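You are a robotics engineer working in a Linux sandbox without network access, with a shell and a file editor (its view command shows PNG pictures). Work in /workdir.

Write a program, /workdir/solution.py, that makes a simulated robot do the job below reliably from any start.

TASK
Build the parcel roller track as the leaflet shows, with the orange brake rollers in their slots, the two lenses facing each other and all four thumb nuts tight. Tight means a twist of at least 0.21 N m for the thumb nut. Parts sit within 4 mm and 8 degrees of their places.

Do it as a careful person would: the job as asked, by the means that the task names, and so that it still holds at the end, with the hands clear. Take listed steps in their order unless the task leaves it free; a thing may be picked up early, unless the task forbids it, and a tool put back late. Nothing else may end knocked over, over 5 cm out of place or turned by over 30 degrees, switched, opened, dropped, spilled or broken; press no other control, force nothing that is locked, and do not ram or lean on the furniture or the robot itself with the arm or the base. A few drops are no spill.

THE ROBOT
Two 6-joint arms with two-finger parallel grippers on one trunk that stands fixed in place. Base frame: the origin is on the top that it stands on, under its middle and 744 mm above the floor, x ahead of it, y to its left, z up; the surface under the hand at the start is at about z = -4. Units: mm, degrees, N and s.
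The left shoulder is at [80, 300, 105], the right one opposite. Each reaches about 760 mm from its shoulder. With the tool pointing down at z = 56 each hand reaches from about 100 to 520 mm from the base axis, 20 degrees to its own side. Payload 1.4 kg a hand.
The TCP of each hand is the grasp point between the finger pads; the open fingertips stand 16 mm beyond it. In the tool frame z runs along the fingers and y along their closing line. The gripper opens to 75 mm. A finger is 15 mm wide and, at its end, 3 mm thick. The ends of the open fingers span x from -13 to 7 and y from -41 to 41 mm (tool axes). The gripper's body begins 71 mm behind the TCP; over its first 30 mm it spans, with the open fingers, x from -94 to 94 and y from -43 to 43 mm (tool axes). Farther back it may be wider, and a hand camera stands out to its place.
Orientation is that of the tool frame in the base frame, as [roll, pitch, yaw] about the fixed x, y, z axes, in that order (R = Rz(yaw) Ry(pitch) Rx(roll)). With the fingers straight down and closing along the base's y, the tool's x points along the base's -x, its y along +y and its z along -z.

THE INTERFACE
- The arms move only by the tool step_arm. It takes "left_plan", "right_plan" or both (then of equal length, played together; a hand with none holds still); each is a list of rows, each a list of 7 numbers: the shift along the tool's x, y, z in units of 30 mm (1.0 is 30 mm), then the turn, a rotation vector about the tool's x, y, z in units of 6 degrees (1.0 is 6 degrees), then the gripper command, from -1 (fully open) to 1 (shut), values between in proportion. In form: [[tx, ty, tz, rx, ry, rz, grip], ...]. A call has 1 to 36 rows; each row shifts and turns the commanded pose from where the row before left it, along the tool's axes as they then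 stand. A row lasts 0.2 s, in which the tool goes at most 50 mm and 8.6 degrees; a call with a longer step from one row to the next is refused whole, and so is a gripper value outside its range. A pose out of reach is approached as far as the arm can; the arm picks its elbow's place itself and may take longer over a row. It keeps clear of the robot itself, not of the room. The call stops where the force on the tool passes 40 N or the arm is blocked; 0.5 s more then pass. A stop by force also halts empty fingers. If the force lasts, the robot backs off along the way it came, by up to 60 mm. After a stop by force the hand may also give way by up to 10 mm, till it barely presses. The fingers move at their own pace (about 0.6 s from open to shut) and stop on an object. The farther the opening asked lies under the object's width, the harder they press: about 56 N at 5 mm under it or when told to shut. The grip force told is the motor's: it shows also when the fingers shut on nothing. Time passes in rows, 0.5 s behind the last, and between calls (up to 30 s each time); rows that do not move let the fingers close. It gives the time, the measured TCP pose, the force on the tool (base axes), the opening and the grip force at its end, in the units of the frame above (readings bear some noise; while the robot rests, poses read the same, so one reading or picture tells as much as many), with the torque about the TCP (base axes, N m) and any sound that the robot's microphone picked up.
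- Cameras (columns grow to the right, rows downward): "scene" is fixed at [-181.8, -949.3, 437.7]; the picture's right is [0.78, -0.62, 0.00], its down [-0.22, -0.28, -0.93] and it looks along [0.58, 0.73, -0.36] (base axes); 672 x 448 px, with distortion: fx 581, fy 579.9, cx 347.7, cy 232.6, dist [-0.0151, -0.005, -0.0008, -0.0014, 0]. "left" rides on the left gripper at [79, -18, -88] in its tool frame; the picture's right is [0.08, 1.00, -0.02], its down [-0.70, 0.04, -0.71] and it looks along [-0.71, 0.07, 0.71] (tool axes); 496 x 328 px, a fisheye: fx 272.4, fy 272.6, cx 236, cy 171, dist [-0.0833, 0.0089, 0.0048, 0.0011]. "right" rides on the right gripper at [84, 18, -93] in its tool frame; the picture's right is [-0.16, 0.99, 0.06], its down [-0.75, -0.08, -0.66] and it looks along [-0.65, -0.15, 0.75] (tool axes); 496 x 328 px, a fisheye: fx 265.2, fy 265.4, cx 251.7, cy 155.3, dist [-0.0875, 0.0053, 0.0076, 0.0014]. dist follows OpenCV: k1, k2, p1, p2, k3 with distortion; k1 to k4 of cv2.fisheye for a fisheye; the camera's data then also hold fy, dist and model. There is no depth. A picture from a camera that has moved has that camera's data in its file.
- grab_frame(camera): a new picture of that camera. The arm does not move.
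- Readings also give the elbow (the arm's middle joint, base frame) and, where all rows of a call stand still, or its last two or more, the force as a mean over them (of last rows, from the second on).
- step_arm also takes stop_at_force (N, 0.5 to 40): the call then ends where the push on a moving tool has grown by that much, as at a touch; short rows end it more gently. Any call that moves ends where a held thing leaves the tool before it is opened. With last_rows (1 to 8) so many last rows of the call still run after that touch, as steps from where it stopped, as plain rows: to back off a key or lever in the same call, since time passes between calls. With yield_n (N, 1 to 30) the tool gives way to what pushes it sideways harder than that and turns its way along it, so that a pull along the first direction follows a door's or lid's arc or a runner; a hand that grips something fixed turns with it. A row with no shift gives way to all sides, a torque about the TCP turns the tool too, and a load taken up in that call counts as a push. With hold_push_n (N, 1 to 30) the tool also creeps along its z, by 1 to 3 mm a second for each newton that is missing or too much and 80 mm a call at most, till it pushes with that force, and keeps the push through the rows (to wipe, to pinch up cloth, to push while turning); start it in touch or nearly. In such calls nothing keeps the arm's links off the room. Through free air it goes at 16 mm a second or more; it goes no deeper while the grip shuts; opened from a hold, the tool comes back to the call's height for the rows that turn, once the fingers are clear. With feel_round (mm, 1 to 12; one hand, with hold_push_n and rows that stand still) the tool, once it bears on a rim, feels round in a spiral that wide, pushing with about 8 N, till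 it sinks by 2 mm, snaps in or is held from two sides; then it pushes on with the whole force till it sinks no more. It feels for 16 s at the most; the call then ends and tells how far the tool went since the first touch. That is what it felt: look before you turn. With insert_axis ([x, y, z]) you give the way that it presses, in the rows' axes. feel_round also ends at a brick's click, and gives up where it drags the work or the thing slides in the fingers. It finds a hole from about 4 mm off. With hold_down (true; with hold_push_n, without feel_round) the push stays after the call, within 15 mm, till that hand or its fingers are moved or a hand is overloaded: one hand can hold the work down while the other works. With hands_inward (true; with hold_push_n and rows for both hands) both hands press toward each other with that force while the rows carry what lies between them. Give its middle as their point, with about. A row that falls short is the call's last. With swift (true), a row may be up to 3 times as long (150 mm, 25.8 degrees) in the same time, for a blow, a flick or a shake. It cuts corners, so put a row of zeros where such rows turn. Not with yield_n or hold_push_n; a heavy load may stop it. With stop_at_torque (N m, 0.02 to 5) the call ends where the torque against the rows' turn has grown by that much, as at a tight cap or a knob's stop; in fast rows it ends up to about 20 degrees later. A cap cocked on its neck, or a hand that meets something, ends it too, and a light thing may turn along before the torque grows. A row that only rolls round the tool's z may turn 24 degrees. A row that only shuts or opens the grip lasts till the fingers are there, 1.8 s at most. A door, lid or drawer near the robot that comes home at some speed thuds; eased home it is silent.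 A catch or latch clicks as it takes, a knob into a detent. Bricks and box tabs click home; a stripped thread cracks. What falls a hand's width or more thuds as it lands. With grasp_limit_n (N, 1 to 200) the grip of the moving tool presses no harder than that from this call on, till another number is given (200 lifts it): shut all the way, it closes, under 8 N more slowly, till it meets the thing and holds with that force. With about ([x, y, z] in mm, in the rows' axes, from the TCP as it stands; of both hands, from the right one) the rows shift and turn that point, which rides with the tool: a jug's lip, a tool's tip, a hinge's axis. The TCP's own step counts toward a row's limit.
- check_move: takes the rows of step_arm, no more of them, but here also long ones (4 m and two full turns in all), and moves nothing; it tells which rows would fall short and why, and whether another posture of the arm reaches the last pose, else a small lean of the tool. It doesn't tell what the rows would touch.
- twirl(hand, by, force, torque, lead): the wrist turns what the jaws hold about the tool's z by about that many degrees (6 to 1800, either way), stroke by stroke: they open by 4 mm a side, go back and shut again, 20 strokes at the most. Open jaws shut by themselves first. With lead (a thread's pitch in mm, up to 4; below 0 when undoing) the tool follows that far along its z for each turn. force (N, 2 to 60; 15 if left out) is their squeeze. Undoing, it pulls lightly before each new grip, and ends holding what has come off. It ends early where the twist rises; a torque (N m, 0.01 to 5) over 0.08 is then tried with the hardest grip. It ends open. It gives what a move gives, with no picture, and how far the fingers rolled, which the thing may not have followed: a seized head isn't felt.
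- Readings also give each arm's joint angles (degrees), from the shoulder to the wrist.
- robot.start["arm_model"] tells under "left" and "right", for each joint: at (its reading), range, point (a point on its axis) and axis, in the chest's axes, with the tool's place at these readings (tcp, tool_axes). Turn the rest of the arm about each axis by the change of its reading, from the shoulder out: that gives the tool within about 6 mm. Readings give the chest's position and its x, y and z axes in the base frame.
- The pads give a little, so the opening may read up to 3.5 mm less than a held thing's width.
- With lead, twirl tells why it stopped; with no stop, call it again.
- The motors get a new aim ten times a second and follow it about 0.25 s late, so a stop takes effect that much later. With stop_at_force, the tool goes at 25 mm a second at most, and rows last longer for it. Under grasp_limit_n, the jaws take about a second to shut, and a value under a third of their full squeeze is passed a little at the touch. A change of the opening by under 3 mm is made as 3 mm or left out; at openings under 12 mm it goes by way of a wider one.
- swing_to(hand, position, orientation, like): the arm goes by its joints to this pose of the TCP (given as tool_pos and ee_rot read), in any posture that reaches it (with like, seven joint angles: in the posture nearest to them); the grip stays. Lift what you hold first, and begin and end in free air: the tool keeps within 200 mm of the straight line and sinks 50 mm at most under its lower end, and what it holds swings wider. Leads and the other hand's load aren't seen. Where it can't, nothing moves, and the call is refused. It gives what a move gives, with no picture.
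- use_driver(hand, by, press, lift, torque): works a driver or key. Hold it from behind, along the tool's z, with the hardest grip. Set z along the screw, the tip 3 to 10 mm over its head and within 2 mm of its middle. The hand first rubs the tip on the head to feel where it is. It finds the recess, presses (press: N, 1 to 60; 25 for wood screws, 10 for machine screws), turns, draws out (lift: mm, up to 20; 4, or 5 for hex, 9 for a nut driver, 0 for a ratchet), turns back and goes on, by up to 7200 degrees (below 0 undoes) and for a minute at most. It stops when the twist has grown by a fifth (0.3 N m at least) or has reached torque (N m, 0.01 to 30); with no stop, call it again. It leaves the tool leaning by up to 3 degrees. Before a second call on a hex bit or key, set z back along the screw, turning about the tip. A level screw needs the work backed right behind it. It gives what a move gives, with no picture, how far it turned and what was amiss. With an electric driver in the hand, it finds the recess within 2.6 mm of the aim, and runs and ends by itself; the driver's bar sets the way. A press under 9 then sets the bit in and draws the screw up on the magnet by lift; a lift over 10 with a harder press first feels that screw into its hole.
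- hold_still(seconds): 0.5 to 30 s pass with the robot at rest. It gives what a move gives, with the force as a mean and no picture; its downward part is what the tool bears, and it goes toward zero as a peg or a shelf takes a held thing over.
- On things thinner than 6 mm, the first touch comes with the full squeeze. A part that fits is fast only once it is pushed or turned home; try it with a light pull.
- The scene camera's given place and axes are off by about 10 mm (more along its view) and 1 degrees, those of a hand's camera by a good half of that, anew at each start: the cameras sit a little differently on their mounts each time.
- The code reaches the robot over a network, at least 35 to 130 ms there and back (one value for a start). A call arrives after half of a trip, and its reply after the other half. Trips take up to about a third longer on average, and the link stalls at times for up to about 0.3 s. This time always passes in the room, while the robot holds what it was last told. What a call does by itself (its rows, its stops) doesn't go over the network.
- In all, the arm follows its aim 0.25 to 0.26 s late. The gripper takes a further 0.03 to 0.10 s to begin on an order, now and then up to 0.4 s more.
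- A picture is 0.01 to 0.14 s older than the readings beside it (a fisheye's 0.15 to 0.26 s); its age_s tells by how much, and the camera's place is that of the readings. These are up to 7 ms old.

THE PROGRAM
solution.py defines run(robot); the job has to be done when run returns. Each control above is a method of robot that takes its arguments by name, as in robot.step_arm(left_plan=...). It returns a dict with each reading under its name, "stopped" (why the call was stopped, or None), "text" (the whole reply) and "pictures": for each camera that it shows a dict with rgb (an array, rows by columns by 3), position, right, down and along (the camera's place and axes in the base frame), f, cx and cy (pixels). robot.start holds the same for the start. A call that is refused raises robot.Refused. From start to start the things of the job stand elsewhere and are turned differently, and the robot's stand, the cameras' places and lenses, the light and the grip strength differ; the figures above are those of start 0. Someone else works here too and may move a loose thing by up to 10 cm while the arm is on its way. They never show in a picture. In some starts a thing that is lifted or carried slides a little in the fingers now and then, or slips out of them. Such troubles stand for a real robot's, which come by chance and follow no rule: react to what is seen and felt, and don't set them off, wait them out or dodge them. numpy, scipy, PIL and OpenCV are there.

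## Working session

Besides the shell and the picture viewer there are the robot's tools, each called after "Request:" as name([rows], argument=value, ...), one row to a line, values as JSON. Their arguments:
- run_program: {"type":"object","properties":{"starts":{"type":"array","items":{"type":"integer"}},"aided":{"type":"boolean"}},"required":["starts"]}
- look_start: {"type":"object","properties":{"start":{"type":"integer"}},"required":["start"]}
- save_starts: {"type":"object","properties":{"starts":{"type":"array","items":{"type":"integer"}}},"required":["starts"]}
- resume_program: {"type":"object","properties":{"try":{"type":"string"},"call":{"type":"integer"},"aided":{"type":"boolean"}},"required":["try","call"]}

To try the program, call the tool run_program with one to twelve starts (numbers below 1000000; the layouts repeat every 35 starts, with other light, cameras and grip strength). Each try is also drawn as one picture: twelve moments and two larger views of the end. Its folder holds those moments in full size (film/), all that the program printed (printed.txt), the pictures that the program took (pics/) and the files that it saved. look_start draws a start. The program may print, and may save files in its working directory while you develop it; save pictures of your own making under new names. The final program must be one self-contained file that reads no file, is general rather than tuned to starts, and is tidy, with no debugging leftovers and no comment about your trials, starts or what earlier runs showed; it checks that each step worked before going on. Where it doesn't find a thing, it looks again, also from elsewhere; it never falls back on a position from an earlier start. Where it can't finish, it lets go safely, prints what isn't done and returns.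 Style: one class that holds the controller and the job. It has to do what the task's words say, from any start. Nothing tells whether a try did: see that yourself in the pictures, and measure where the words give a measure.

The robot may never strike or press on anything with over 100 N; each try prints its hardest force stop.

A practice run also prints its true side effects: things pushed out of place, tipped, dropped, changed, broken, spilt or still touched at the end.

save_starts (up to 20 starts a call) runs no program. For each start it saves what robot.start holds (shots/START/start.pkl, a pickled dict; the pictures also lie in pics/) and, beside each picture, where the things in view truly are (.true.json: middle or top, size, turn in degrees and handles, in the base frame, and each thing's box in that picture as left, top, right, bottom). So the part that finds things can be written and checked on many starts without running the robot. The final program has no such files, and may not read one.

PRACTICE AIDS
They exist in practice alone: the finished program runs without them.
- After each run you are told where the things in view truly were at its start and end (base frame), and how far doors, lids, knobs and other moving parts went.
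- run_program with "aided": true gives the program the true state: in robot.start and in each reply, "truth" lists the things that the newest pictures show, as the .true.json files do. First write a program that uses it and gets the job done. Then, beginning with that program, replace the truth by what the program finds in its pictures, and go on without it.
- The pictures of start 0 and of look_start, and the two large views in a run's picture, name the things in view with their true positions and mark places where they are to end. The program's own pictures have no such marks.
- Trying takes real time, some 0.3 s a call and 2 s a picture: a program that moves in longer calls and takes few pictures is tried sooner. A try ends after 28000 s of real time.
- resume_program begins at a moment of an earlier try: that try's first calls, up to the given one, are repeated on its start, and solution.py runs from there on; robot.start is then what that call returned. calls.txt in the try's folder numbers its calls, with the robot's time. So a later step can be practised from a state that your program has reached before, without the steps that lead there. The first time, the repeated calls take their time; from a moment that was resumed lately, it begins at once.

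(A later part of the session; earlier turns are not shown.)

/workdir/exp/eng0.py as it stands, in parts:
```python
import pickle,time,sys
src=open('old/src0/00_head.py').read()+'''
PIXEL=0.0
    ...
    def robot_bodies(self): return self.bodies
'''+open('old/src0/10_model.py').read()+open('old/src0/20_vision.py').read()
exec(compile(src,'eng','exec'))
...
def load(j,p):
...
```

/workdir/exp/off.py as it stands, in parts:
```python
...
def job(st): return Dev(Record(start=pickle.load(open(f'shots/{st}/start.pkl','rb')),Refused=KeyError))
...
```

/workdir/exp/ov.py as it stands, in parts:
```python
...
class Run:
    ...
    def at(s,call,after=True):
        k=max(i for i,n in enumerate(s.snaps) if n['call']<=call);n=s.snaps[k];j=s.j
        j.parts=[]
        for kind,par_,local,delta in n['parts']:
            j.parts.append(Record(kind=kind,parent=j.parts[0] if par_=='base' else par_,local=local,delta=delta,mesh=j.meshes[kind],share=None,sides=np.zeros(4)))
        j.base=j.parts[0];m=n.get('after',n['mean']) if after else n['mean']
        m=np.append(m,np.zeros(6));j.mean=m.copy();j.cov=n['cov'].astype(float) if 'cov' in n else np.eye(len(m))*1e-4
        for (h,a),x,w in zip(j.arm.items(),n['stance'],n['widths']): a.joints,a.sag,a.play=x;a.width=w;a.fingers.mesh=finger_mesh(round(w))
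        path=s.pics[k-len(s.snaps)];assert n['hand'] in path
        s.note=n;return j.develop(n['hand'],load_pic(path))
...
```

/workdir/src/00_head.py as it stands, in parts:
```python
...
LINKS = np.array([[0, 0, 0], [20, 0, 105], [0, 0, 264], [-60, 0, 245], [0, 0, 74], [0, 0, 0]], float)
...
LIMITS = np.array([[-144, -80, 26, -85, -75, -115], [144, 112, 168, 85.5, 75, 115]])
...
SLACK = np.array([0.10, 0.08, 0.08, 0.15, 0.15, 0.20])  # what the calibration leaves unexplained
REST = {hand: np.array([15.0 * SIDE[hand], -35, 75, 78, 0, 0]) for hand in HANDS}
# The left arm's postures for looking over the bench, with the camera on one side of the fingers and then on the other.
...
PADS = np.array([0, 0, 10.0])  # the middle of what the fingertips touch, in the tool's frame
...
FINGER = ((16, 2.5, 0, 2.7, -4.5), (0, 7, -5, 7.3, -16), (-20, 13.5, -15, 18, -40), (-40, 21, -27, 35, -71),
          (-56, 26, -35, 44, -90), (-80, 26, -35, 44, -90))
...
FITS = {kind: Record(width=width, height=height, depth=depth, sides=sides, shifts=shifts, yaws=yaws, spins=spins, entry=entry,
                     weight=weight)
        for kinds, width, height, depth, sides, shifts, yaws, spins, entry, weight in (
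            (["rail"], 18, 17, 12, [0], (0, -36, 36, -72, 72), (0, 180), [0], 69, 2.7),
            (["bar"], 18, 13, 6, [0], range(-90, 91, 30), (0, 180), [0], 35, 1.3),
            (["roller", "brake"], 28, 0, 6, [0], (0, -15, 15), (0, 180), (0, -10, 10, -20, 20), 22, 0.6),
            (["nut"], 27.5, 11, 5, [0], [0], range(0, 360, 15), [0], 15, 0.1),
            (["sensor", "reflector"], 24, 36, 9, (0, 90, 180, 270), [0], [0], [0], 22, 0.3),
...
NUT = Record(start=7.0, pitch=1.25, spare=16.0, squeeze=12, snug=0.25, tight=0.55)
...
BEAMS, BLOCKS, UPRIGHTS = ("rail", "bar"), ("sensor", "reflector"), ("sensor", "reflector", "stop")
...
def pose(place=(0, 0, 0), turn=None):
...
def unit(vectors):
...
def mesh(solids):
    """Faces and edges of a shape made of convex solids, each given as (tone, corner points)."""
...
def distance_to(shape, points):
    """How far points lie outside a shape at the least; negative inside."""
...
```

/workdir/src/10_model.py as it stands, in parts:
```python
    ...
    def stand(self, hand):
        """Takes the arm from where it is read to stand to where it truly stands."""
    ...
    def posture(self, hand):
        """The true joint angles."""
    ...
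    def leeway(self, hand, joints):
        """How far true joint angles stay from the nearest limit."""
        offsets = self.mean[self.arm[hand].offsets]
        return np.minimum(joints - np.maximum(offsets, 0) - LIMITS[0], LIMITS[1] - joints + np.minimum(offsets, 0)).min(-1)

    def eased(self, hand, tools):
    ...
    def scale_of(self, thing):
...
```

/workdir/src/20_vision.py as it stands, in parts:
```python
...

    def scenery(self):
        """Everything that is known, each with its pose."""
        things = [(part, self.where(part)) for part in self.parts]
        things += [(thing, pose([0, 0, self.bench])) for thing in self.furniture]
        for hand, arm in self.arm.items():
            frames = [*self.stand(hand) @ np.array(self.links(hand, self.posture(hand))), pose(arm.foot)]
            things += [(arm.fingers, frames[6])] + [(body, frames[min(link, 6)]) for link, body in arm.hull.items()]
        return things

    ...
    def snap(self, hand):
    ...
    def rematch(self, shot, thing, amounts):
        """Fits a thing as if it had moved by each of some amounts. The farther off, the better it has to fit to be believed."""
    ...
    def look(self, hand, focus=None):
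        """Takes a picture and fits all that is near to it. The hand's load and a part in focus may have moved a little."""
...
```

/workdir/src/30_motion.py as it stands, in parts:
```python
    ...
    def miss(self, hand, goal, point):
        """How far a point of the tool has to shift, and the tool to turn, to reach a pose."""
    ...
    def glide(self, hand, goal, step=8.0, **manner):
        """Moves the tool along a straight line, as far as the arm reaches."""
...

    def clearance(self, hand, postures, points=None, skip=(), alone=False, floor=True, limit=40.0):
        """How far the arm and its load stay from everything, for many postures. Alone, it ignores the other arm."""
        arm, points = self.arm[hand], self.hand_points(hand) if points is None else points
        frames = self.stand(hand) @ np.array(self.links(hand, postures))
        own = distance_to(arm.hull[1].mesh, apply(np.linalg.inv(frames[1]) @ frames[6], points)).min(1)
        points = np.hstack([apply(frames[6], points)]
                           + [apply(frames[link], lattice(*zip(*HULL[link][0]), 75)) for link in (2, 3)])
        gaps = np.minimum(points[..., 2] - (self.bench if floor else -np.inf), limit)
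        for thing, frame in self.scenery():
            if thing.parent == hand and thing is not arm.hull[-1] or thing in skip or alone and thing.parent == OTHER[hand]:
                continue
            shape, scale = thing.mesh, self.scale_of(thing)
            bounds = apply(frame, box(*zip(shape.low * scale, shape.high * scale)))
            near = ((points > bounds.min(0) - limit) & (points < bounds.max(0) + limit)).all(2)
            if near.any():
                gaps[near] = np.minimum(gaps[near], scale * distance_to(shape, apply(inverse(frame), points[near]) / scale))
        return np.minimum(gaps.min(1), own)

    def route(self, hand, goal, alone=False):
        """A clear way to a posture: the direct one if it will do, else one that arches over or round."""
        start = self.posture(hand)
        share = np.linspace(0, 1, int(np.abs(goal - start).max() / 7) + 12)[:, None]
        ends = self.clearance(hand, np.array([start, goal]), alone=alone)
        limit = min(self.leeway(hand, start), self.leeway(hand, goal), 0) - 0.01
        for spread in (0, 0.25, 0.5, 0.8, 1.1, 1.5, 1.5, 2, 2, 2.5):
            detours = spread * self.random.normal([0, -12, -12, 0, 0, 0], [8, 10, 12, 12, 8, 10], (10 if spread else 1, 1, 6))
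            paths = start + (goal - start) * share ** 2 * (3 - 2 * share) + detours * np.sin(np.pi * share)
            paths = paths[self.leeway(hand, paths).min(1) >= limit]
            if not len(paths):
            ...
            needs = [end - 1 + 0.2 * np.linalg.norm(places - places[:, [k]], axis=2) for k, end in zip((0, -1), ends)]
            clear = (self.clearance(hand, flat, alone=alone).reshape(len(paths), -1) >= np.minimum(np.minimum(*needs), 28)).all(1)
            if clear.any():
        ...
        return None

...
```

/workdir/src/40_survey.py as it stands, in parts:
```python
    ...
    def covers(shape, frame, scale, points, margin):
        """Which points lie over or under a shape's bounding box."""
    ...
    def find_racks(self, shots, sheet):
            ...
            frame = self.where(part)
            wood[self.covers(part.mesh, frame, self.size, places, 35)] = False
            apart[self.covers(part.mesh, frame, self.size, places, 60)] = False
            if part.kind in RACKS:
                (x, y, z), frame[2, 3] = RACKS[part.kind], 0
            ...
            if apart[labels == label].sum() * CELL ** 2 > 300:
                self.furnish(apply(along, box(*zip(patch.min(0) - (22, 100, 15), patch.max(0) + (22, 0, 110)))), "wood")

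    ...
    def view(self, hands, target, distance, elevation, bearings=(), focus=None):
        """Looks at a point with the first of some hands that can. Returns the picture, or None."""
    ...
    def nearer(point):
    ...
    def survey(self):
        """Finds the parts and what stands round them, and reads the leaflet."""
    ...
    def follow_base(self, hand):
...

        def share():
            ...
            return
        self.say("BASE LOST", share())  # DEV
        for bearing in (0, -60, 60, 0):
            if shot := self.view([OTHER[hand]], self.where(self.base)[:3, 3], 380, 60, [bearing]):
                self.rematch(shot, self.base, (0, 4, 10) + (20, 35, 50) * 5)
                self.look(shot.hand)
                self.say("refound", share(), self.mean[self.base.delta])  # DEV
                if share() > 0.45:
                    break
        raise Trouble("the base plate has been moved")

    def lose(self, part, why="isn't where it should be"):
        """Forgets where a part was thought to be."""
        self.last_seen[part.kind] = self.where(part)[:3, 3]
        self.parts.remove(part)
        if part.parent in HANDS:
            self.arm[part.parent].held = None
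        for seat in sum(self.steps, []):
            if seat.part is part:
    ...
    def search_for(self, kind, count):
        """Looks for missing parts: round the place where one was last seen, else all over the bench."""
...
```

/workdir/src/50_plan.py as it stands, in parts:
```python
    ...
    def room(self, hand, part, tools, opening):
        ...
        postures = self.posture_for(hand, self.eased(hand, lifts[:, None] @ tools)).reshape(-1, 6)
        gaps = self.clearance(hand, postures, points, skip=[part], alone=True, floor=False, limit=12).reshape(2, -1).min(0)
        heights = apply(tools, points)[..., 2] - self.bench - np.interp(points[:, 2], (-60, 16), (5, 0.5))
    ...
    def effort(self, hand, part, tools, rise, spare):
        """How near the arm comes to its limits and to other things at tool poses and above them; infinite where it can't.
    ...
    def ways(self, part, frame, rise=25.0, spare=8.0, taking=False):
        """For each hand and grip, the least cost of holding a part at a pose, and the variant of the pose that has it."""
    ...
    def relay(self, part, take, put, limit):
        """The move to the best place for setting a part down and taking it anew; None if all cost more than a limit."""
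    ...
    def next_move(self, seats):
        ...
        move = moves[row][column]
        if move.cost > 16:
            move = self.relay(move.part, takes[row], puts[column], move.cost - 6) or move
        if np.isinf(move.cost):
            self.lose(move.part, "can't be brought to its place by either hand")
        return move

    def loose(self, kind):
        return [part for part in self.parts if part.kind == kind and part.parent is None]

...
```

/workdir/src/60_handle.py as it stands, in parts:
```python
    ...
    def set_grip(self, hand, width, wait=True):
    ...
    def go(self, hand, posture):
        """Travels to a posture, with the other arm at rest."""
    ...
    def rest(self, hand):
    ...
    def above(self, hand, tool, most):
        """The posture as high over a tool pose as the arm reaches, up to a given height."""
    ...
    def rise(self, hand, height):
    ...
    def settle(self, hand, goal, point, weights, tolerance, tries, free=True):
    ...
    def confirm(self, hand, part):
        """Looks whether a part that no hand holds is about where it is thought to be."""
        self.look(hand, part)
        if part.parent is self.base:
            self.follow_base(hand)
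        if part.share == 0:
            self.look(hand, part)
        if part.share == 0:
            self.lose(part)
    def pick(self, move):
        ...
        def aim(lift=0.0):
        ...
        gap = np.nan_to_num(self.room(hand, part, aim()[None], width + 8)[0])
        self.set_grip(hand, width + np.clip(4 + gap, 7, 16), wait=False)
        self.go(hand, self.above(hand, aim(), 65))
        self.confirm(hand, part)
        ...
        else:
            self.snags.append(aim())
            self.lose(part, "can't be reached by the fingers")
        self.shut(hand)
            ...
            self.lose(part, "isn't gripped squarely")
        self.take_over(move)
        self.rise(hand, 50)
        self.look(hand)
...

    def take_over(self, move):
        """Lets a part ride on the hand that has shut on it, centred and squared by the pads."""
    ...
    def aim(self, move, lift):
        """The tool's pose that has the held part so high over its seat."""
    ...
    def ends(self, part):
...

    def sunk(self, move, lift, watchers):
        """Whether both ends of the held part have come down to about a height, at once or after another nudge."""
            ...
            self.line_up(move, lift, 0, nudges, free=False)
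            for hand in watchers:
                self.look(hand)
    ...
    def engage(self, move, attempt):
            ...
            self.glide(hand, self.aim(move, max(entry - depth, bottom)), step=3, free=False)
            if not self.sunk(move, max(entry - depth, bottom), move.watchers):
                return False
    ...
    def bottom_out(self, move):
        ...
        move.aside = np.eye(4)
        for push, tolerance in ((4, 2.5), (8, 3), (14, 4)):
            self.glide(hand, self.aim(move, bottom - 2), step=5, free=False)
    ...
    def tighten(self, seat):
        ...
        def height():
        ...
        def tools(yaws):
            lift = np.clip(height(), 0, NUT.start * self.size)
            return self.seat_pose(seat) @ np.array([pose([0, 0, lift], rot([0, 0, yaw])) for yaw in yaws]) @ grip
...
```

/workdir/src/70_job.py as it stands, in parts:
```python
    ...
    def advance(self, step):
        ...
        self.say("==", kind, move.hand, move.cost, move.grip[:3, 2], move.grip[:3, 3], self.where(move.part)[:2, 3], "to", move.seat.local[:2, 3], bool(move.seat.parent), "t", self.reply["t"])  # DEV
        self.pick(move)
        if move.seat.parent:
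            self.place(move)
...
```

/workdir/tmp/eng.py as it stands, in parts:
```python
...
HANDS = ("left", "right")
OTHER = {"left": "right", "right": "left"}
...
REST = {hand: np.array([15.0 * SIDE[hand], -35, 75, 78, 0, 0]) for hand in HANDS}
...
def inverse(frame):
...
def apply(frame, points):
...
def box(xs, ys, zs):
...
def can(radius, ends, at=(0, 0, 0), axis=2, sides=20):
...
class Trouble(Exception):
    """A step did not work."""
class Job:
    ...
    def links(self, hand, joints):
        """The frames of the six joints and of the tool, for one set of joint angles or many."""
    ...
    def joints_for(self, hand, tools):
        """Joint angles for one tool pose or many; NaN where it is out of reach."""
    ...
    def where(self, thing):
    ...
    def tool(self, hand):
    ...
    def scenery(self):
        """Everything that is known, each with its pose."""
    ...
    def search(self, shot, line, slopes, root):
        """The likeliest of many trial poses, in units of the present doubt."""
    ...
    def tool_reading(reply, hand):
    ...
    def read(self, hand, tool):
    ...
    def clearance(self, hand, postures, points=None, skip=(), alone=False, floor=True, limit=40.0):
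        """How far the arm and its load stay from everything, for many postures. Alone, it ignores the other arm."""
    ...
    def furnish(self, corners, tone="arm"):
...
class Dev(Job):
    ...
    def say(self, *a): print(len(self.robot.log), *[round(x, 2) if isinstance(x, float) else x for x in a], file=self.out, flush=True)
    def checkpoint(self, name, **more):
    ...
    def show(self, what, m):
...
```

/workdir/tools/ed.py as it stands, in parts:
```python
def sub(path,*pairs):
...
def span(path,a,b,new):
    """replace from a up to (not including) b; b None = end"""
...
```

Request:
run_program(starts=[0], aided=true)

```text
start 0: the program ran to its end; ended at 38 s after 228 calls; force stops 0; side effects: none; picture: runs/026_start0/film.png
truly, at the start (base frame, mm): track base middle [279.0, -90.0, 35.0], turned -91.0 degrees; slotted rail middle [442.0, 119.0, 12.0], turned -92.0 degrees; guide bar middle [522.0, 119.0, 6.0], turned -89.0 degrees; slotted rail middle [446.0, -313.0, 12.0], turned -91.0 degrees; guide bar middle [526.0, -274.0, 6.0], turned -87.0 degrees; roller middle [280.0, 336.0, 15.0], turned -88.0 degrees; roller middle [340.0, -497.0, 15.0], turned -69.0 degrees; roller middle [283.0, 226.0, 15.0], turned -88.0 degrees; roller middle [282.0, -343.0, 15.0], turned -69.0 degrees; brake roller middle [285.0, 171.0, 15.0], turned -88.0 degrees; roller middle [320.0, -446.0, 15.0], turned -69.0 degrees; brake roller middle [282.0, 281.0, 15.0], turned -88.0 degrees; roller middle [301.0, -394.0, 15.0], turned -69.0 degrees; end stop middle [465.0, -588.0, 37.0], turned 94.0 degrees; light sensor middle [226.0, 427.0, 20.0], turned 97.0 degrees; reflector middle [573.0, 306.0, 20.0], turned 84.0 degrees
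truly, at the end (base frame, mm): track base middle [279.0, -90.0, 35.0], turned -91.0 degrees; slotted rail middle [442.0, 119.0, 12.0], turned -92.0 degrees; guide bar middle [522.0, 119.0, 6.0], turned -89.0 degrees; slotted rail middle [446.0, -313.0, 12.0], turned -91.0 degrees; guide bar middle [526.0, -274.0, 6.0], turned -87.0 degrees; roller middle [280.0, 336.0, 15.0], turned -88.0 degrees; roller middle [340.0, -497.0, 15.0], turned -69.0 degrees; roller middle [283.0, 226.0, 15.0], turned -88.0 degrees; roller middle [282.0, -343.0, 15.0], turned -69.0 degrees; brake roller middle [285.0, 171.0, 15.0], turned -88.0 degrees; roller middle [320.0, -446.0, 15.0], turned -69.0 degrees; brake roller middle [282.0, 281.0, 15.0], turned -88.0 degrees; roller middle [301.0, -394.0, 15.0], turned -69.0 degrees; end stop middle [465.0, -588.0, 37.0], turned 94.0 degrees; light sensor middle [226.0, 427.0, 20.0], turned 97.0 degrees; reflector middle [573.0, 306.0, 20.0], turned 84.0 degrees
right hand would fall short: row 1, 2, 3, 4, 5, 6, 7, 8, 9, 10, 11, 12, 13, 14, 15, 16, 17, 18, 19, 20, 21, 22, 23, 24, 25, 26, 27, 28, 29, 30, 31, 32, 33, 34, 35 (row 1: the arm would meet the robot's body; short by 91.0 mm and 9.0 degrees; no clear posture reaches the last pose from here)
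```

```bash
cd /workdir; cat > exp/w2.py <<'E'
from off import *
import re,collections
D=pickle.load(open('runs/026_start0/guard.pkl','rb'));j=job(0);C=collections.Counter();S=[]
for k,ql,T,t in D:
    m=re.search(r'\(row (\d+): ([^;]*);',t);C[k,m and m[2],m and m[1]=='1']+=1
    if m and 'other arm' in m[2] and m[1]!='1': S.append((k,ql,T[int(m[1])-1],T[int(m[1])-2]))
print(C)
out=[]
for k,ql,T,T0 in S:
    j.arm['left'].joints=ql;j.mean[2:]=0;j.arm['left'].sag=0*ql
    q=j.joints_for('right',T);c=j.clearance('right',q[None],floor=False,limit=200)[0]
    F=j.links('right',q);out.append((k,T[2,3],c,np.hypot(*(T[:2,3]-(60,300))),np.hypot(*(F[5][:2,3]-(60,300))),F[5][2,3],np.degrees(np.arctan2(T[1,3]-300,T[0,3]-60))))
out=np.array(out)
for k in (0,1):
  for z in (10,40,80,150,250):
    o=out[(out[:,0]==k)&(out[:,1]==z)];o=o[np.argsort(o[:,6])]
    if len(o): print(k,z,'\n clear',o[:,2].round(),'\n r',o[:,3].round(),'\n bearing',o[:,6].round())
pickle.dump(S,open('tmp/S.pkl','wb'))
E
OMP_NUM_THREADS=1 python3 exp/w2.py
```

```text
Counter({(1, "the arm would meet the robot's body", True): 61, (0, "the arm would meet the robot's body", True): 52, (1, "the arm would meet the robot's body", False): 34, (0, "the arm would meet the robot's body", False): 28, (0, 'the arm would meet the other arm', False): 25, (1, 'the arm would meet the other arm', False): 13, (0, None, None): 5, (1, None, None): 2})
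0 10 
 clear [-10.  10.   1. -22. -10.] 
 r [ 70. 140. 150.  90.  70.] 
 bearing [-40. -38. -28. -24. -20.]
0 40 
 clear [ -2.   5. -15.  -9.] 
 r [110. 155.  95. 115.] 
 bearing [-48. -31. -31. -26.]
0 80 
 clear [ -8.  -7.  -1.   6.   5. -10. -10.] 
 r [ 75. 100.  95. 100. 100.  90.  90.] 
 bearing [-75. -75. -74. -61. -52. -39. -39.]
0 150 
 clear [-10. -10. -18. -23.  -8.   2.  -5. -10. -11.] 
 r [75. 75. 70. 75. 65. 95. 65. 65. 85.] 
 bearing [-90. -84. -80. -71. -67. -65. -51. -46. -35.]
1 10 
 clear [ -7. -15. -12. -14.  -7.] 
 r [ 85. 100. 100.  75.  85.] 
 bearing [-43. -36. -36. -27. -24.]
1 40 
 clear [-14.] 
 r [75.] 
 bearing [-47.]
1 80 
 clear [ -1. -17.  -9.] 
 r [75. 75. 95.] 
 bearing [-78. -52. -41.]
1 150 
 clear [-9. -8.  2. -1.] 
 r [65. 65. 70. 95.] 
 bearing [-93. -76. -67. -25.]
```

```bash
cd /workdir; cat > exp/w3.py <<'E'
from off import *
import re
D=pickle.load(open('runs/026_start0/guard.pkl','rb'));j=job(0);j.mean[2:]=0
for st,i in ((120,579),(120,605),(128,753),(128,756)):
    x=pickle.load(open(f'runs/025_start{st}/rec.pkl','rb'))['log'][i][2]
    for h in HANDS: j.arm[h].width=x[h+'_width'];j.read(h,j.tool_reading(x,h))
    h='right' if st==120 else 'left';q=j.arm[h].joints[None]
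    print(st,[(k,j.clearance(h,q,floor=False,limit=200,skip=[t for t,_ in j.scenery() if t is not b])[0].round()) for k,b in j.arm[OTHER[h]].hull.items()],x[h+'_tool_pos'])
j=job(0);j.mean[2:]=0;j.arm['left'].joints=REST['left']
j.furnish(np.vstack([can(60, (0, 120), sides=8), box((-250, -30), (-30, 30), [500])]))
o=[];ok=[]
for k,ql,T,t in D:
    m=re.search(r'\(row (\d+): ([^;]*);',t);c=j.clearance('right',j.joints_for('right',T),floor=False,limit=200,alone=True)
    if m and 'body' in m[2]: n=int(m[1])-1;o.append((c[n],n,*T[n][:3,3],*j.joints_for('right',T[n])))
o=np.array(o);print(o[np.argsort(-o[:,0])][:8].round());print(np.percentile(o[o[:,1]>0,0],[0,25,50,75,100]))
E
OMP_NUM_THREADS=1 python3 exp/w3.py
```

```text
120 [(-1, np.float64(25.0)), (1, np.float64(6.0)), (2, np.float64(89.0)), (3, np.float64(84.0)), (6, np.float64(59.0)), (7, np.float64(28.0))] [106.9, 179.1, 108.1]
120 [(-1, np.float64(38.0)), (1, np.float64(-4.0)), (2, np.float64(64.0)), (3, np.float64(74.0)), (6, np.float64(49.0)), (7, np.float64(47.0))] [77.0, 187.5, 131.8]
128 [(-1, np.float64(4.0)), (1, np.float64(7.0)), (2, np.float64(118.0)), (3, np.float64(115.0)), (6, np.float64(98.0)), (7, np.float64(29.0))] [135.4, -194.3, 58.3]
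128 [(-1, np.float64(5.0)), (1, np.float64(8.0)), (2, np.float64(118.0)), (3, np.float64(115.0)), (6, np.float64(98.0)), (7, np.float64(29.0))] [135.9, -194.1, 57.8]
[[ 85.  29. 133. 256.  40.  72.  62.  39.  57. -29.  38.]
 [ 82.  28. 143. 266.  10.  73.  49.  70.  21. -30.  -1.]
 [ 79.  31. 121. 257.  40.  74.  43.  76.  33. -19.  99.]
 [ 74.  26. 145. 248.  10.  75.  54.  56.  43. -18.   9.]
 [ 74.  21. 113. 187.  10.  76.  38.  85.  37. -10.  69.]
 [ 72.  27. 136. 243.  10.  74.  44.  79.  20. -20.  32.]
 [ 72.  30. 126. 254.  10.  75.  63.  41.  55. -22.  31.]
 [ 68.  25. 141. 233.  10.  74.  46.  72.  31. -21.  17.]]
[-50.8   15.13  36.2   50.8   84.74]
```

View /workdir/tmp/a.png

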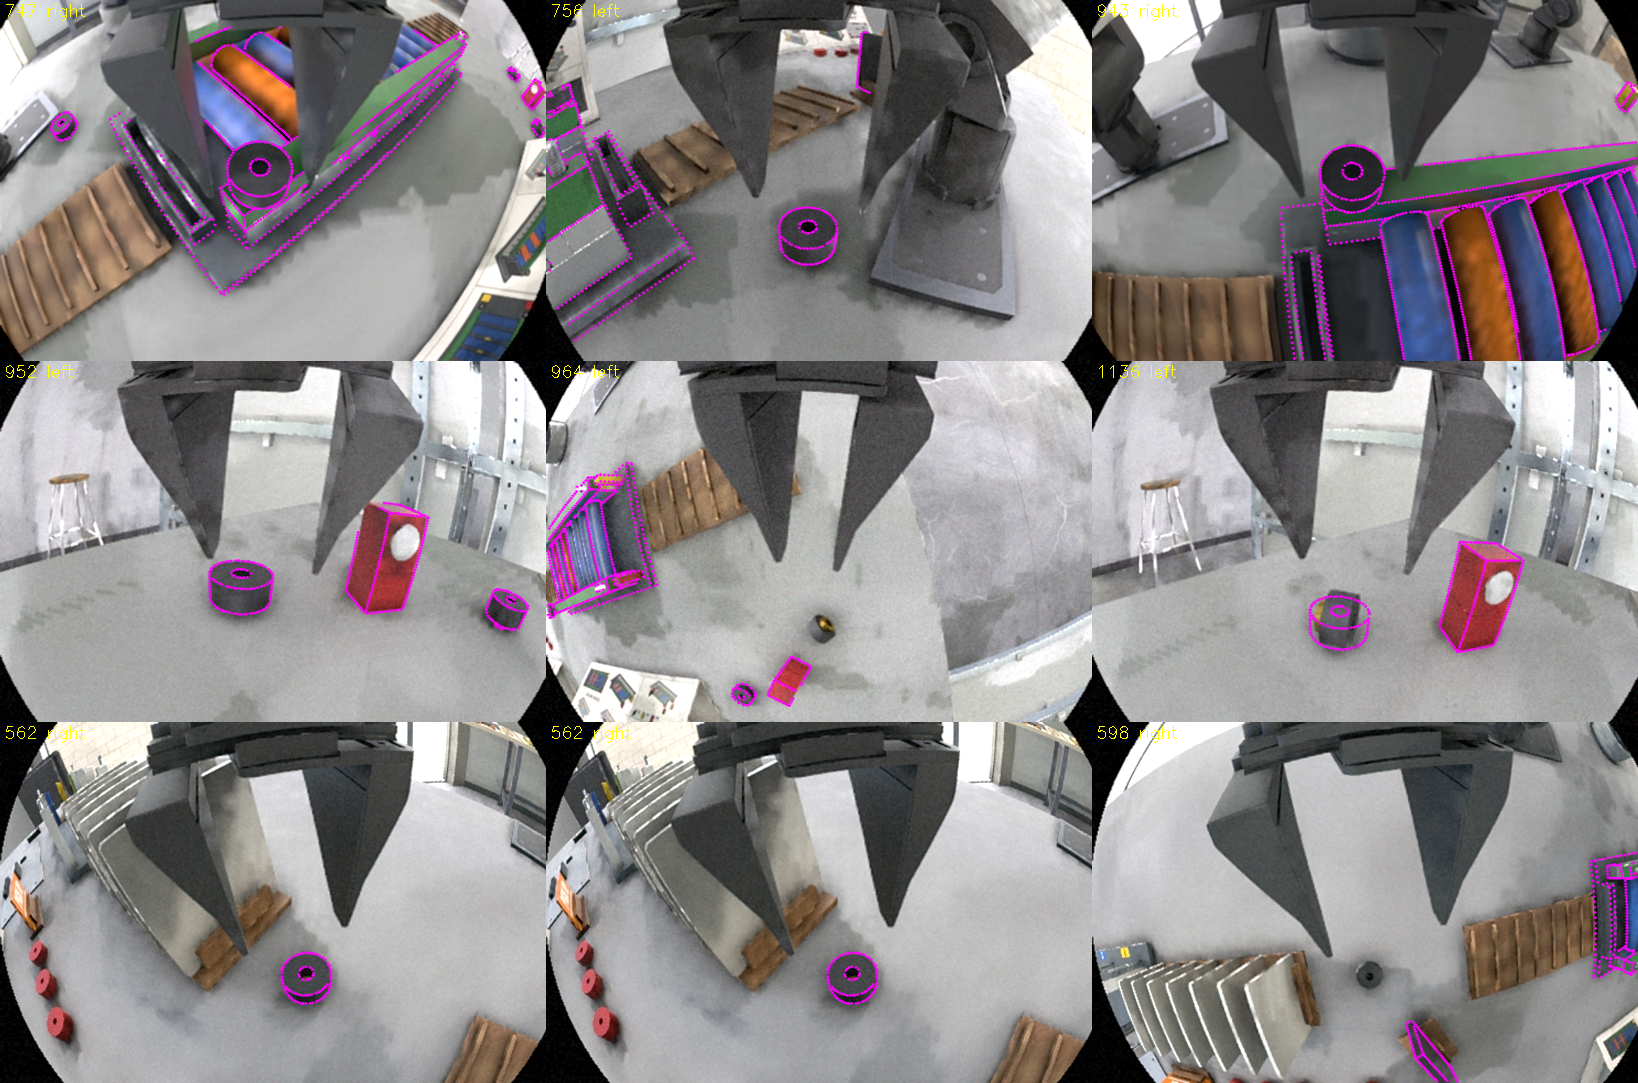

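```bash
cd /workdir; sed -i 's/j.base=j.parts\[0\];/j.base=j.parts[0] if j.parts else None;/' exp/ov.py; OMP_NUM_THREADS=1 python3 exp/top.py 025_start12{0,2,3,5,7,9} && echo ok
```

```text
ok
```

View /workdir/tmp/a.png

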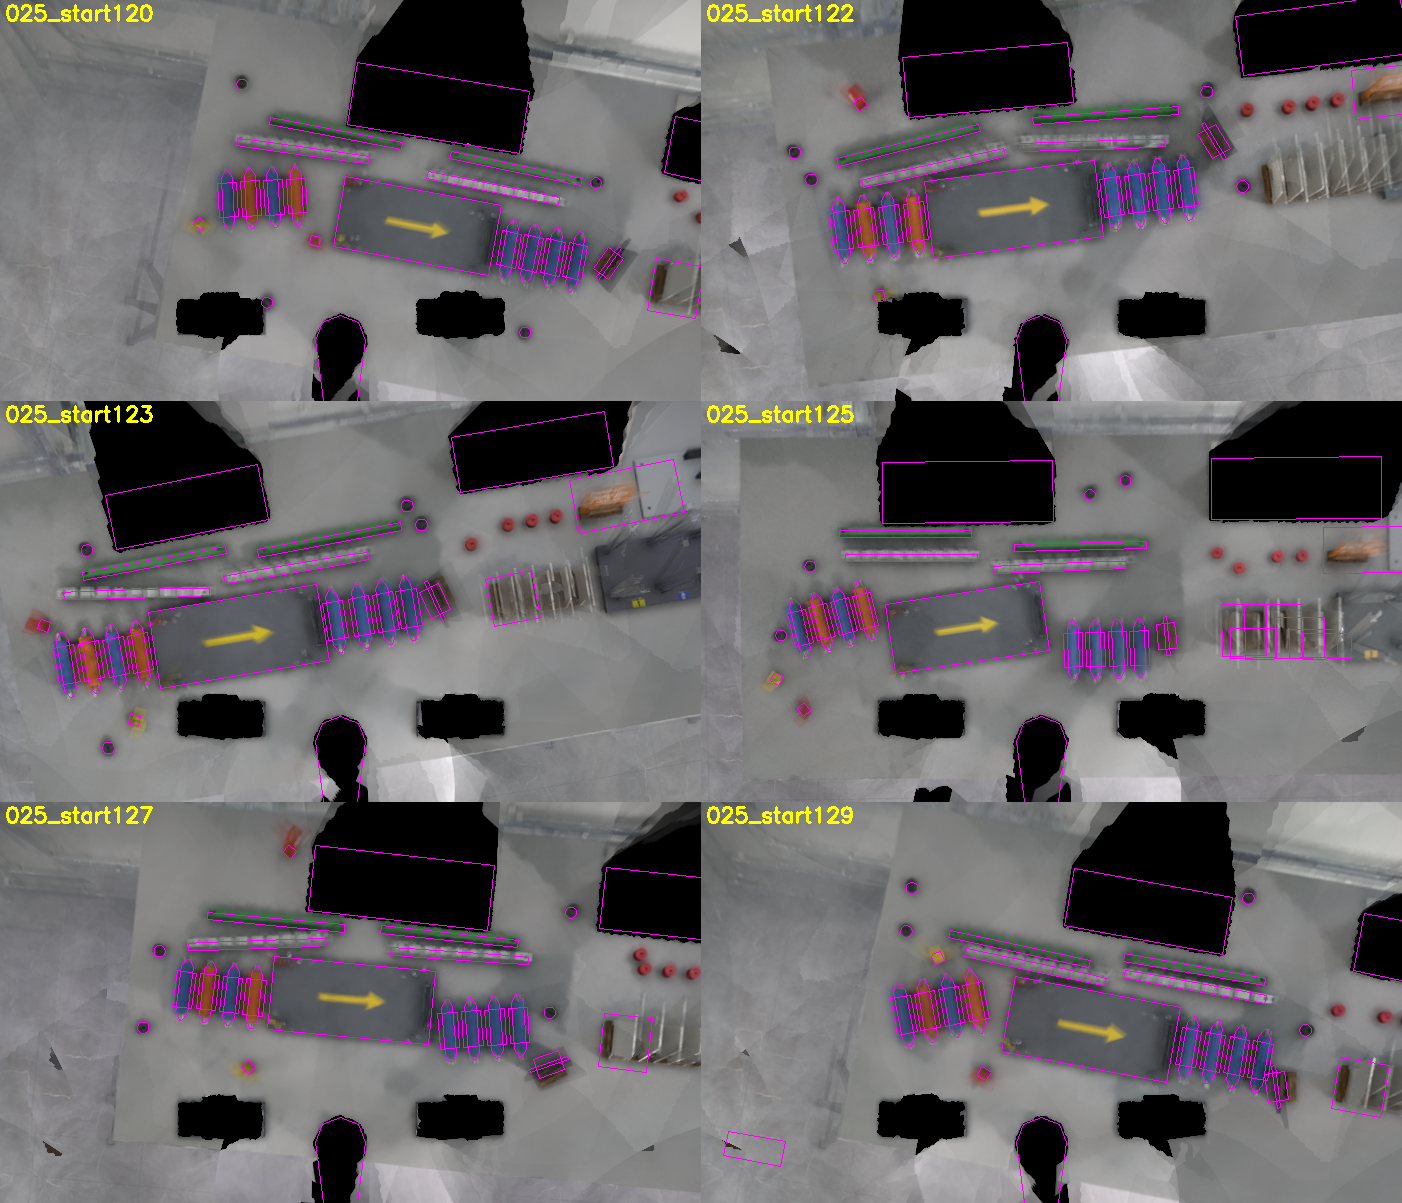

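```bash
cd /workdir; cat > exp/w4.py <<'E'
exec(open('exp/ov.py').read())
R=Run('025_start128');j=R.j;R.at(952)
nut=min([p for p in j.parts if p.kind=='nut'],key=lambda p:np.linalg.norm(j.where(p)[:2,3]-(628,410)))
for i in (954,955,956,957,958):
    x=R.r['log'][i][2];j.read('left',j.tool_reading(x,'left'));T=j.tool('left');N=j.where(nut)
    print(i+1,x['left_width'],'y axis',T[:3,1],'tips z',apply(T,[[0,-15,16],[0,15,16]])[:,2]-N[2,3],'nut in tool',apply(inverse(T)@N,[0,0,11]),x['left_ft_force'])
E
OMP_NUM_THREADS=1 python3 exp/w4.py; grep -B3 -A5 "BASE LOST" runs/025_start127/say.txt | cut -c1-170;  OMP_NUM_THREADS=1 python3 exp/ov.py 025_start127 2 1.3 1077; cp tmp/a.png tmp/b.png;  OMP_NUM_THREADS=1 python3 exp/ov.py 025_start121 2 1.3 1182; python3 -c "
import cv2,numpy as np;a,b=cv2.imread('tmp/b.png'),cv2.imread('tmp/a.png');w=a.shape[1]//2;cv2.imwrite('tmp/a.png',np.hstack([a[:,:w],b[:,:w]]))"; grep -A4 "== reflector" runs/025_start121/say.txt | cut -c1-230 | head -12
```

```text
955 45.6 y axis [-0.26  0.97 -0.01] tips z [14.56 14.12] nut in tool [10.06  2.53 13.67] [4.4, 1.6, 0.9]
956 45.6 y axis [-0.26  0.97 -0.01] tips z [6.1 5.8] nut in tool [0.31 1.4  9.96] [-0.6, 0.1, -0.9]
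957 45.6 y axis [-0.26  0.97 -0.  ] tips z [5.15 5.05] nut in tool [-0.53  0.71  9.49] [0.3, 0.3, -0.7]
958 45.6 y axis [-0.25  0.97 -0.  ] tips z [8.54 8.53] nut in tool [ 1.3   0.43 12.4 ] [-3.7, -0.7, -0.3]
959 16.8 y axis [-0.25  0.97 -0.  ] tips z [8.74 8.73] nut in tool [ 1.38  0.52 12.58] [1.2, -0.1, 1.5]
1070 width 23.6 24.39
1072 held 0.83 [ 0.12 -0.39 -1.04  0.73  0.01 -0.37]
1075 hover [-0.9 -2.1 46.5 -0.9 -2.4 46.2] sd 0.6 sh [0.69 0.39] [ 0.2 -0.4 -1.1  0.5 -0.1 -0.4] [ 0.1 -0.3  0. ] [-0.6, -0.5, -1.5]
1077 BASE LOST 0.29
1081 refound 0.8 [ 4.82 -5.89  0.    0.    0.    1.68]
1081 TROUBLE the base plate has been moved
1094 == sensor left 2.21 [-0.   -0.1  -0.99] [ 0.    0.73 43.54] [485.4  226.44] to [-185.  -69.] True t 2207.9
1100 at grip 0.85 [ 0.04  0.09  0.25 -0.08 -0.15 -0.2 ]
1101 width 23.6 24.38
1150 == reflector left 11.93 [ 0.    0.5  -0.87] [-0.   -3.5  43.82] [-19.89 271.5 ] to [-185.   69.] True t 2157.7
1161 at grip 0.85 [ 0.11 -0.55 -0.05 -0.12  0.96  0.04]
1162 width 31.7 25.17
1162 TROUBLE the reflector isn't gripped squarely
1172 find reflector [0.64]
--
1175 == reflector left 14.17 [-0.41  0.   -0.91] [ 2.85  0.   44.16] [-19.17 271.78] to [388.67 165.96] False t 2209.7
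1190 at grip 0.85 [  1.7   -1.39 -21.66  -1.47   0.05  -0.47]
1200 at grip 0.93 [  2.25  -1.26 -21.53  -1.28   0.18  -0.56]
1208 at grip 0.92 [ 2.98  3.06  2.23  1.23 -1.28 -0.17]
1208 TROUBLE the reflector can't be reached by the fingers
--
```

View /workdir/tmp/a.png

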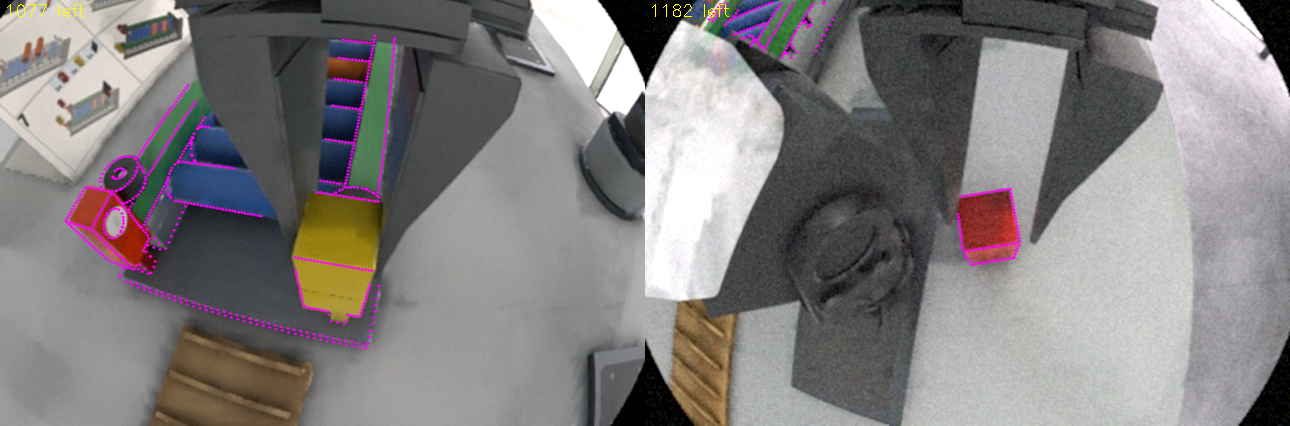

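```bash
cd /workdir; rm -rf tmp/src_v3; cp -r src tmp/src_v3; cat > tmp/e.py <<'E'
exec(open('tools/ed.py').read())
sub('10_model.py','''        """How far true joint angles stay from the nearest limit."""
        offsets = self.mean[self.arm[hand].offsets]
        return np.minimum(joints - np.maximum(offsets, 0) - LIMITS[0], LIMITS[1] - joints + np.minimum(offsets, 0)).min(-1)
''','''        """How far true joint angles stay from the nearest limit, and from bringing the wrist over the foot."""
        offsets, slopes = self.mean[self.arm[hand].offsets], np.radians(np.cumsum(joints[..., 1:4], -1))
        outreach = LINKS[1, 0] + np.cos(slopes) @ LINKS[2:5, 0] + np.sin(slopes) @ LINKS[2:5, 2]
        margins = np.minimum(joints - np.maximum(offsets, 0) - LIMITS[0], LIMITS[1] - joints + np.minimum(offsets, 0))
        return np.minimum(margins.min(-1), (outreach - 35) / 4)
''')
sub('00_head.py','-35, 75, 78, 0, 0]','-33, 76, 78, 0, 0]','(["nut"], 27.5, 11, 5,','(["nut"], 27.5, 11, 7,')
sub('20_vision.py','''    def scenery(self):
        """Everything that is known, each with its pose."""''','''    def scenery(self, resting=None):
        """Everything that is known, each with its pose. One arm may be thought at rest."""''',
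'''            frames = [*self.stand(hand) @ np.array(self.links(hand, self.posture(hand))), pose(arm.foot)]''',
'''            posture = REST[hand] if hand == resting else self.posture(hand)
            frames = [*self.stand(hand) @ np.array(self.links(hand, posture)), pose(arm.foot)]''')
sub('30_motion.py','''skip=(), alone=False, floor=True, limit=40.0):
        """How far the arm and its load stay from everything, for many postures. Alone, it ignores the other arm."""''',
'''skip=(), resting=None, floor=True, limit=40.0):
        """How far the arm and its load stay from everything, for many postures. A resting arm is given a wide berth."""''',
'''        for thing, frame in self.scenery():
            if thing.parent == hand and thing is not arm.hull[-1] or thing in skip or alone and thing.parent == OTHER[hand]:
                continue
            shape, scale = thing.mesh, self.scale_of(thing)
            bounds = apply(frame, box(*zip(shape.low * scale, shape.high * scale)))
            near = ((points > bounds.min(0) - limit) & (points < bounds.max(0) + limit)).all(2)
            if near.any():
                gaps[near] = np.minimum(gaps[near], scale * distance_to(shape, apply(inverse(frame), points[near]) / scale))
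''','''        for thing, frame in self.scenery(resting):
            if thing.parent == hand and thing is not arm.hull[-1] or thing in skip:
                continue
            shape, scale, berth = thing.mesh, self.scale_of(thing), 18 if resting and thing.parent == resting else 0
            bounds = apply(frame, box(*zip(shape.low * scale - berth, shape.high * scale + berth)))
            near = ((points > bounds.min(0) - limit) & (points < bounds.max(0) + limit)).all(2)
            if near.any():
                gaps[near] = np.minimum(gaps[near], scale * distance_to(shape, apply(inverse(frame), points[near]) / scale) - berth)
''','def route(self, hand, goal, alone=False):','def route(self, hand, goal):','np.array([start, goal]), alone=alone)','np.array([start, goal]))','flat, alone=alone)','flat)')
sub('50_plan.py','skip=[part], alone=True, floor=False','[part], OTHER[hand], floor=False',
'''        if move.cost > 16:
            move = self.relay(move.part, takes[row], puts[column], move.cost - 6) or move
        if np.isinf(move.cost):
            self.lose(move.part, "can't be brought to its place by either hand")
''','''        if move.cost > 16 and np.isfinite(takes[row].costs).any():
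            move = self.relay(move.part, takes[row], puts[column], move.cost - 6) or move
''')
sub('40_survey.py','''            wood[self.covers(part.mesh, frame, self.size, places, 35)] = False
            apart[self.covers(part.mesh, frame, self.size, places, 60)] = False
''','''            if part.kind not in (*BEAMS, "nut"):
                wood[self.covers(part.mesh, frame, self.size, places, 35)] = False
                apart[self.covers(part.mesh, frame, self.size, places, 60)] = False
''','(22, 0, 110)','(22, 0, 120)')
span('40_survey.py','''        self.say("BASE LOST"''','''    def lose(''','''        self.say("BASE LOST", share())  # DEV
        before = self.where(self.base)
        for bearing in (0, -60, 60, 0):
            if shot := self.view([OTHER[hand]], before[:3, 3], 380, 60, [bearing]):
                self.rematch(shot, self.base, (0, 4, 10) + (20, 35, 50) * 5)
                self.look(shot.hand)
                self.say("refound", share(), self.moved(self.base, before))  # DEV
                if share() > 0.45:
                    break
        if share() < 0.45 or self.moved(self.base, before) > 4:
            raise Trouble("the base plate has been moved")

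    def moved(self, part, before):
        """How far either end of a part lies from where it did at an earlier pose."""
        return np.linalg.norm(apply(self.where(part) - before, self.ends(part)), axis=1).max()

''')
sub('60_handle.py','''        """Looks whether a part that no hand holds is about where it is thought to be."""
        self.look(hand, part)
''','''        """Looks whether a part that no hand holds is about where it is thought to be.

        A beam looks alike all along, so one that has moved is sought afresh from where its ends show.
        """
        before = self.where(part)
        self.look(hand, part)
''','''        if part.share == 0:
            self.lose(part)
''','''        if part.share == 0 or part.kind in BEAMS and part.parent is None and self.moved(part, before) > 7:
            self.lose(part)
''','''        self.set_grip(hand, width + np.clip(4 + gap, 7, 16), wait=False)
''','''        self.snags.append(aim())  # till it has worked
        self.set_grip(hand, width + np.clip(4 + gap, 7, 16), wait=False)
''','''            self.snags.append(aim())
            self.lose''','''            self.lose''','''        self.take_over(move)
''','''        self.snags.pop()
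        self.take_over(move)
''','''    def take_over(self''','''    def drag(self, nut):
        """Draws in a nut that lies too far off for any grip: the shut fingers reach out aslant and bear on its far edge."""
        hand = self.nearer(self.where(nut)[:3, 3])[0]
        outward = unit((self.where(nut)[:3, 3] - self.arm[hand].foot) * (1, 1, 0))
        angles = box((-105, -90, -75, 75, 90, 105), range(114, 150, 3), np.degrees(np.arctan2(outward[1], outward[0])) + (-12, 0, 12))
        turns = np.array([pose(turn=turn) for turn in Rotation.from_euler("zyz", angles, degrees=True).as_matrix()])

        def aims(lift):
            edge = apply(self.where(nut), [0, 0, nut.mesh.high[2] * self.size + lift]) + nut.mesh.high[0] * outward
            return pose(edge) @ turns @ pose([0, 0, -FINGER[0][0]])

        costs = self.effort(hand, nut, aims(0), 20, -FITS["nut"].width * self.size) - angles[:, 1] / 4
        best = costs.argmin()
        self.say("== drag", hand, angles[best], costs[best], self.where(nut)[:2, 3], self.reply["t"])  # DEV
        if np.isinf(costs[best]):
            return
        self.set_grip(hand, 0, wait=False)
        self.go(hand, self.above(hand, aims(0)[best], 60))
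        self.confirm(hand, nut)
        self.glide(hand, aims(14)[best])
        self.confirm(hand, nut)
        self.settle(hand, aims(10)[best], PADS, np.array([0.6, 0.6, 0.3, 0.1, 0.1, 0.1]), 1.0, tries=3)
        self.glide(hand, aims(0)[best], step=3, free=False)
        self.say("on nut", self.miss(hand, aims(0)[best], PADS))  # DEV
        self.glide(hand, pose(-75 * outward) @ aims(0)[best], step=4, free=False, push=2)
        self.say("dragged", self.miss(hand, aims(0)[best], PADS))  # DEV
        self.rise(hand, 50)

    def take_over(self''',
'''        for push, tolerance in ((4, 2.5), (8, 3), (14, 4)):''','''        for push, tolerance in ((4, 2.5), (8, 3), (14, 4.9 * self.size if bottom else 4)):''',
'''            lift = np.clip(height(), 0, NUT.start * self.size)''','''            lift = np.clip(height(), 0, NUT.start * self.size + 3) + 2''',
'''            if not self.sunk(move, max(entry - depth, bottom), move.watchers):''','''            if not self.sunk(move, max(entry - depth, bottom)):''',
'def sunk(self, move, lift, watchers):','def sunk(self, move, lift):','for hand in watchers:','for hand in move.watchers:')
sub('70_job.py','''        self.pick(move)
''','''        if np.isinf(move.cost):
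            if kind == "nut":
                self.drag(move.part)
            self.lose(move.part, "couldn't be taken from where it lay")
        self.pick(move)
''','''                        break''','''                        if part.kind in UPRIGHTS:
                            break
                        self.lose(part, "was set down, to be sought afresh")''')
E
python3 tmp/e.py; cat > dev/drag.py <<'E'
def main(j):
    j.survey();j.checkpoint('drag')
    for _ in range(2):
        nut=max(j.loose('nut'),key=lambda p:min(np.linalg.norm(j.where(p)[:3,3]-a.foot) for a in j.arm.values()))
        c=j.ways(nut,j.where(nut),taking=True).costs.min();j.say('far',j.where(nut)[:2,3],c)
        if np.isfinite(c): break
        j.drag(nut);j.snap(j.nearer(j.where(nut)[:3,3])[0])
        with suppress(Trouble): j.lose(nut)
        j.search_for('nut',1)
    print(''.join(l for l in open('say.txt') if 'calib' not in l)[-900:])
E
python3 build.py drag
```

```text
(no output)
```

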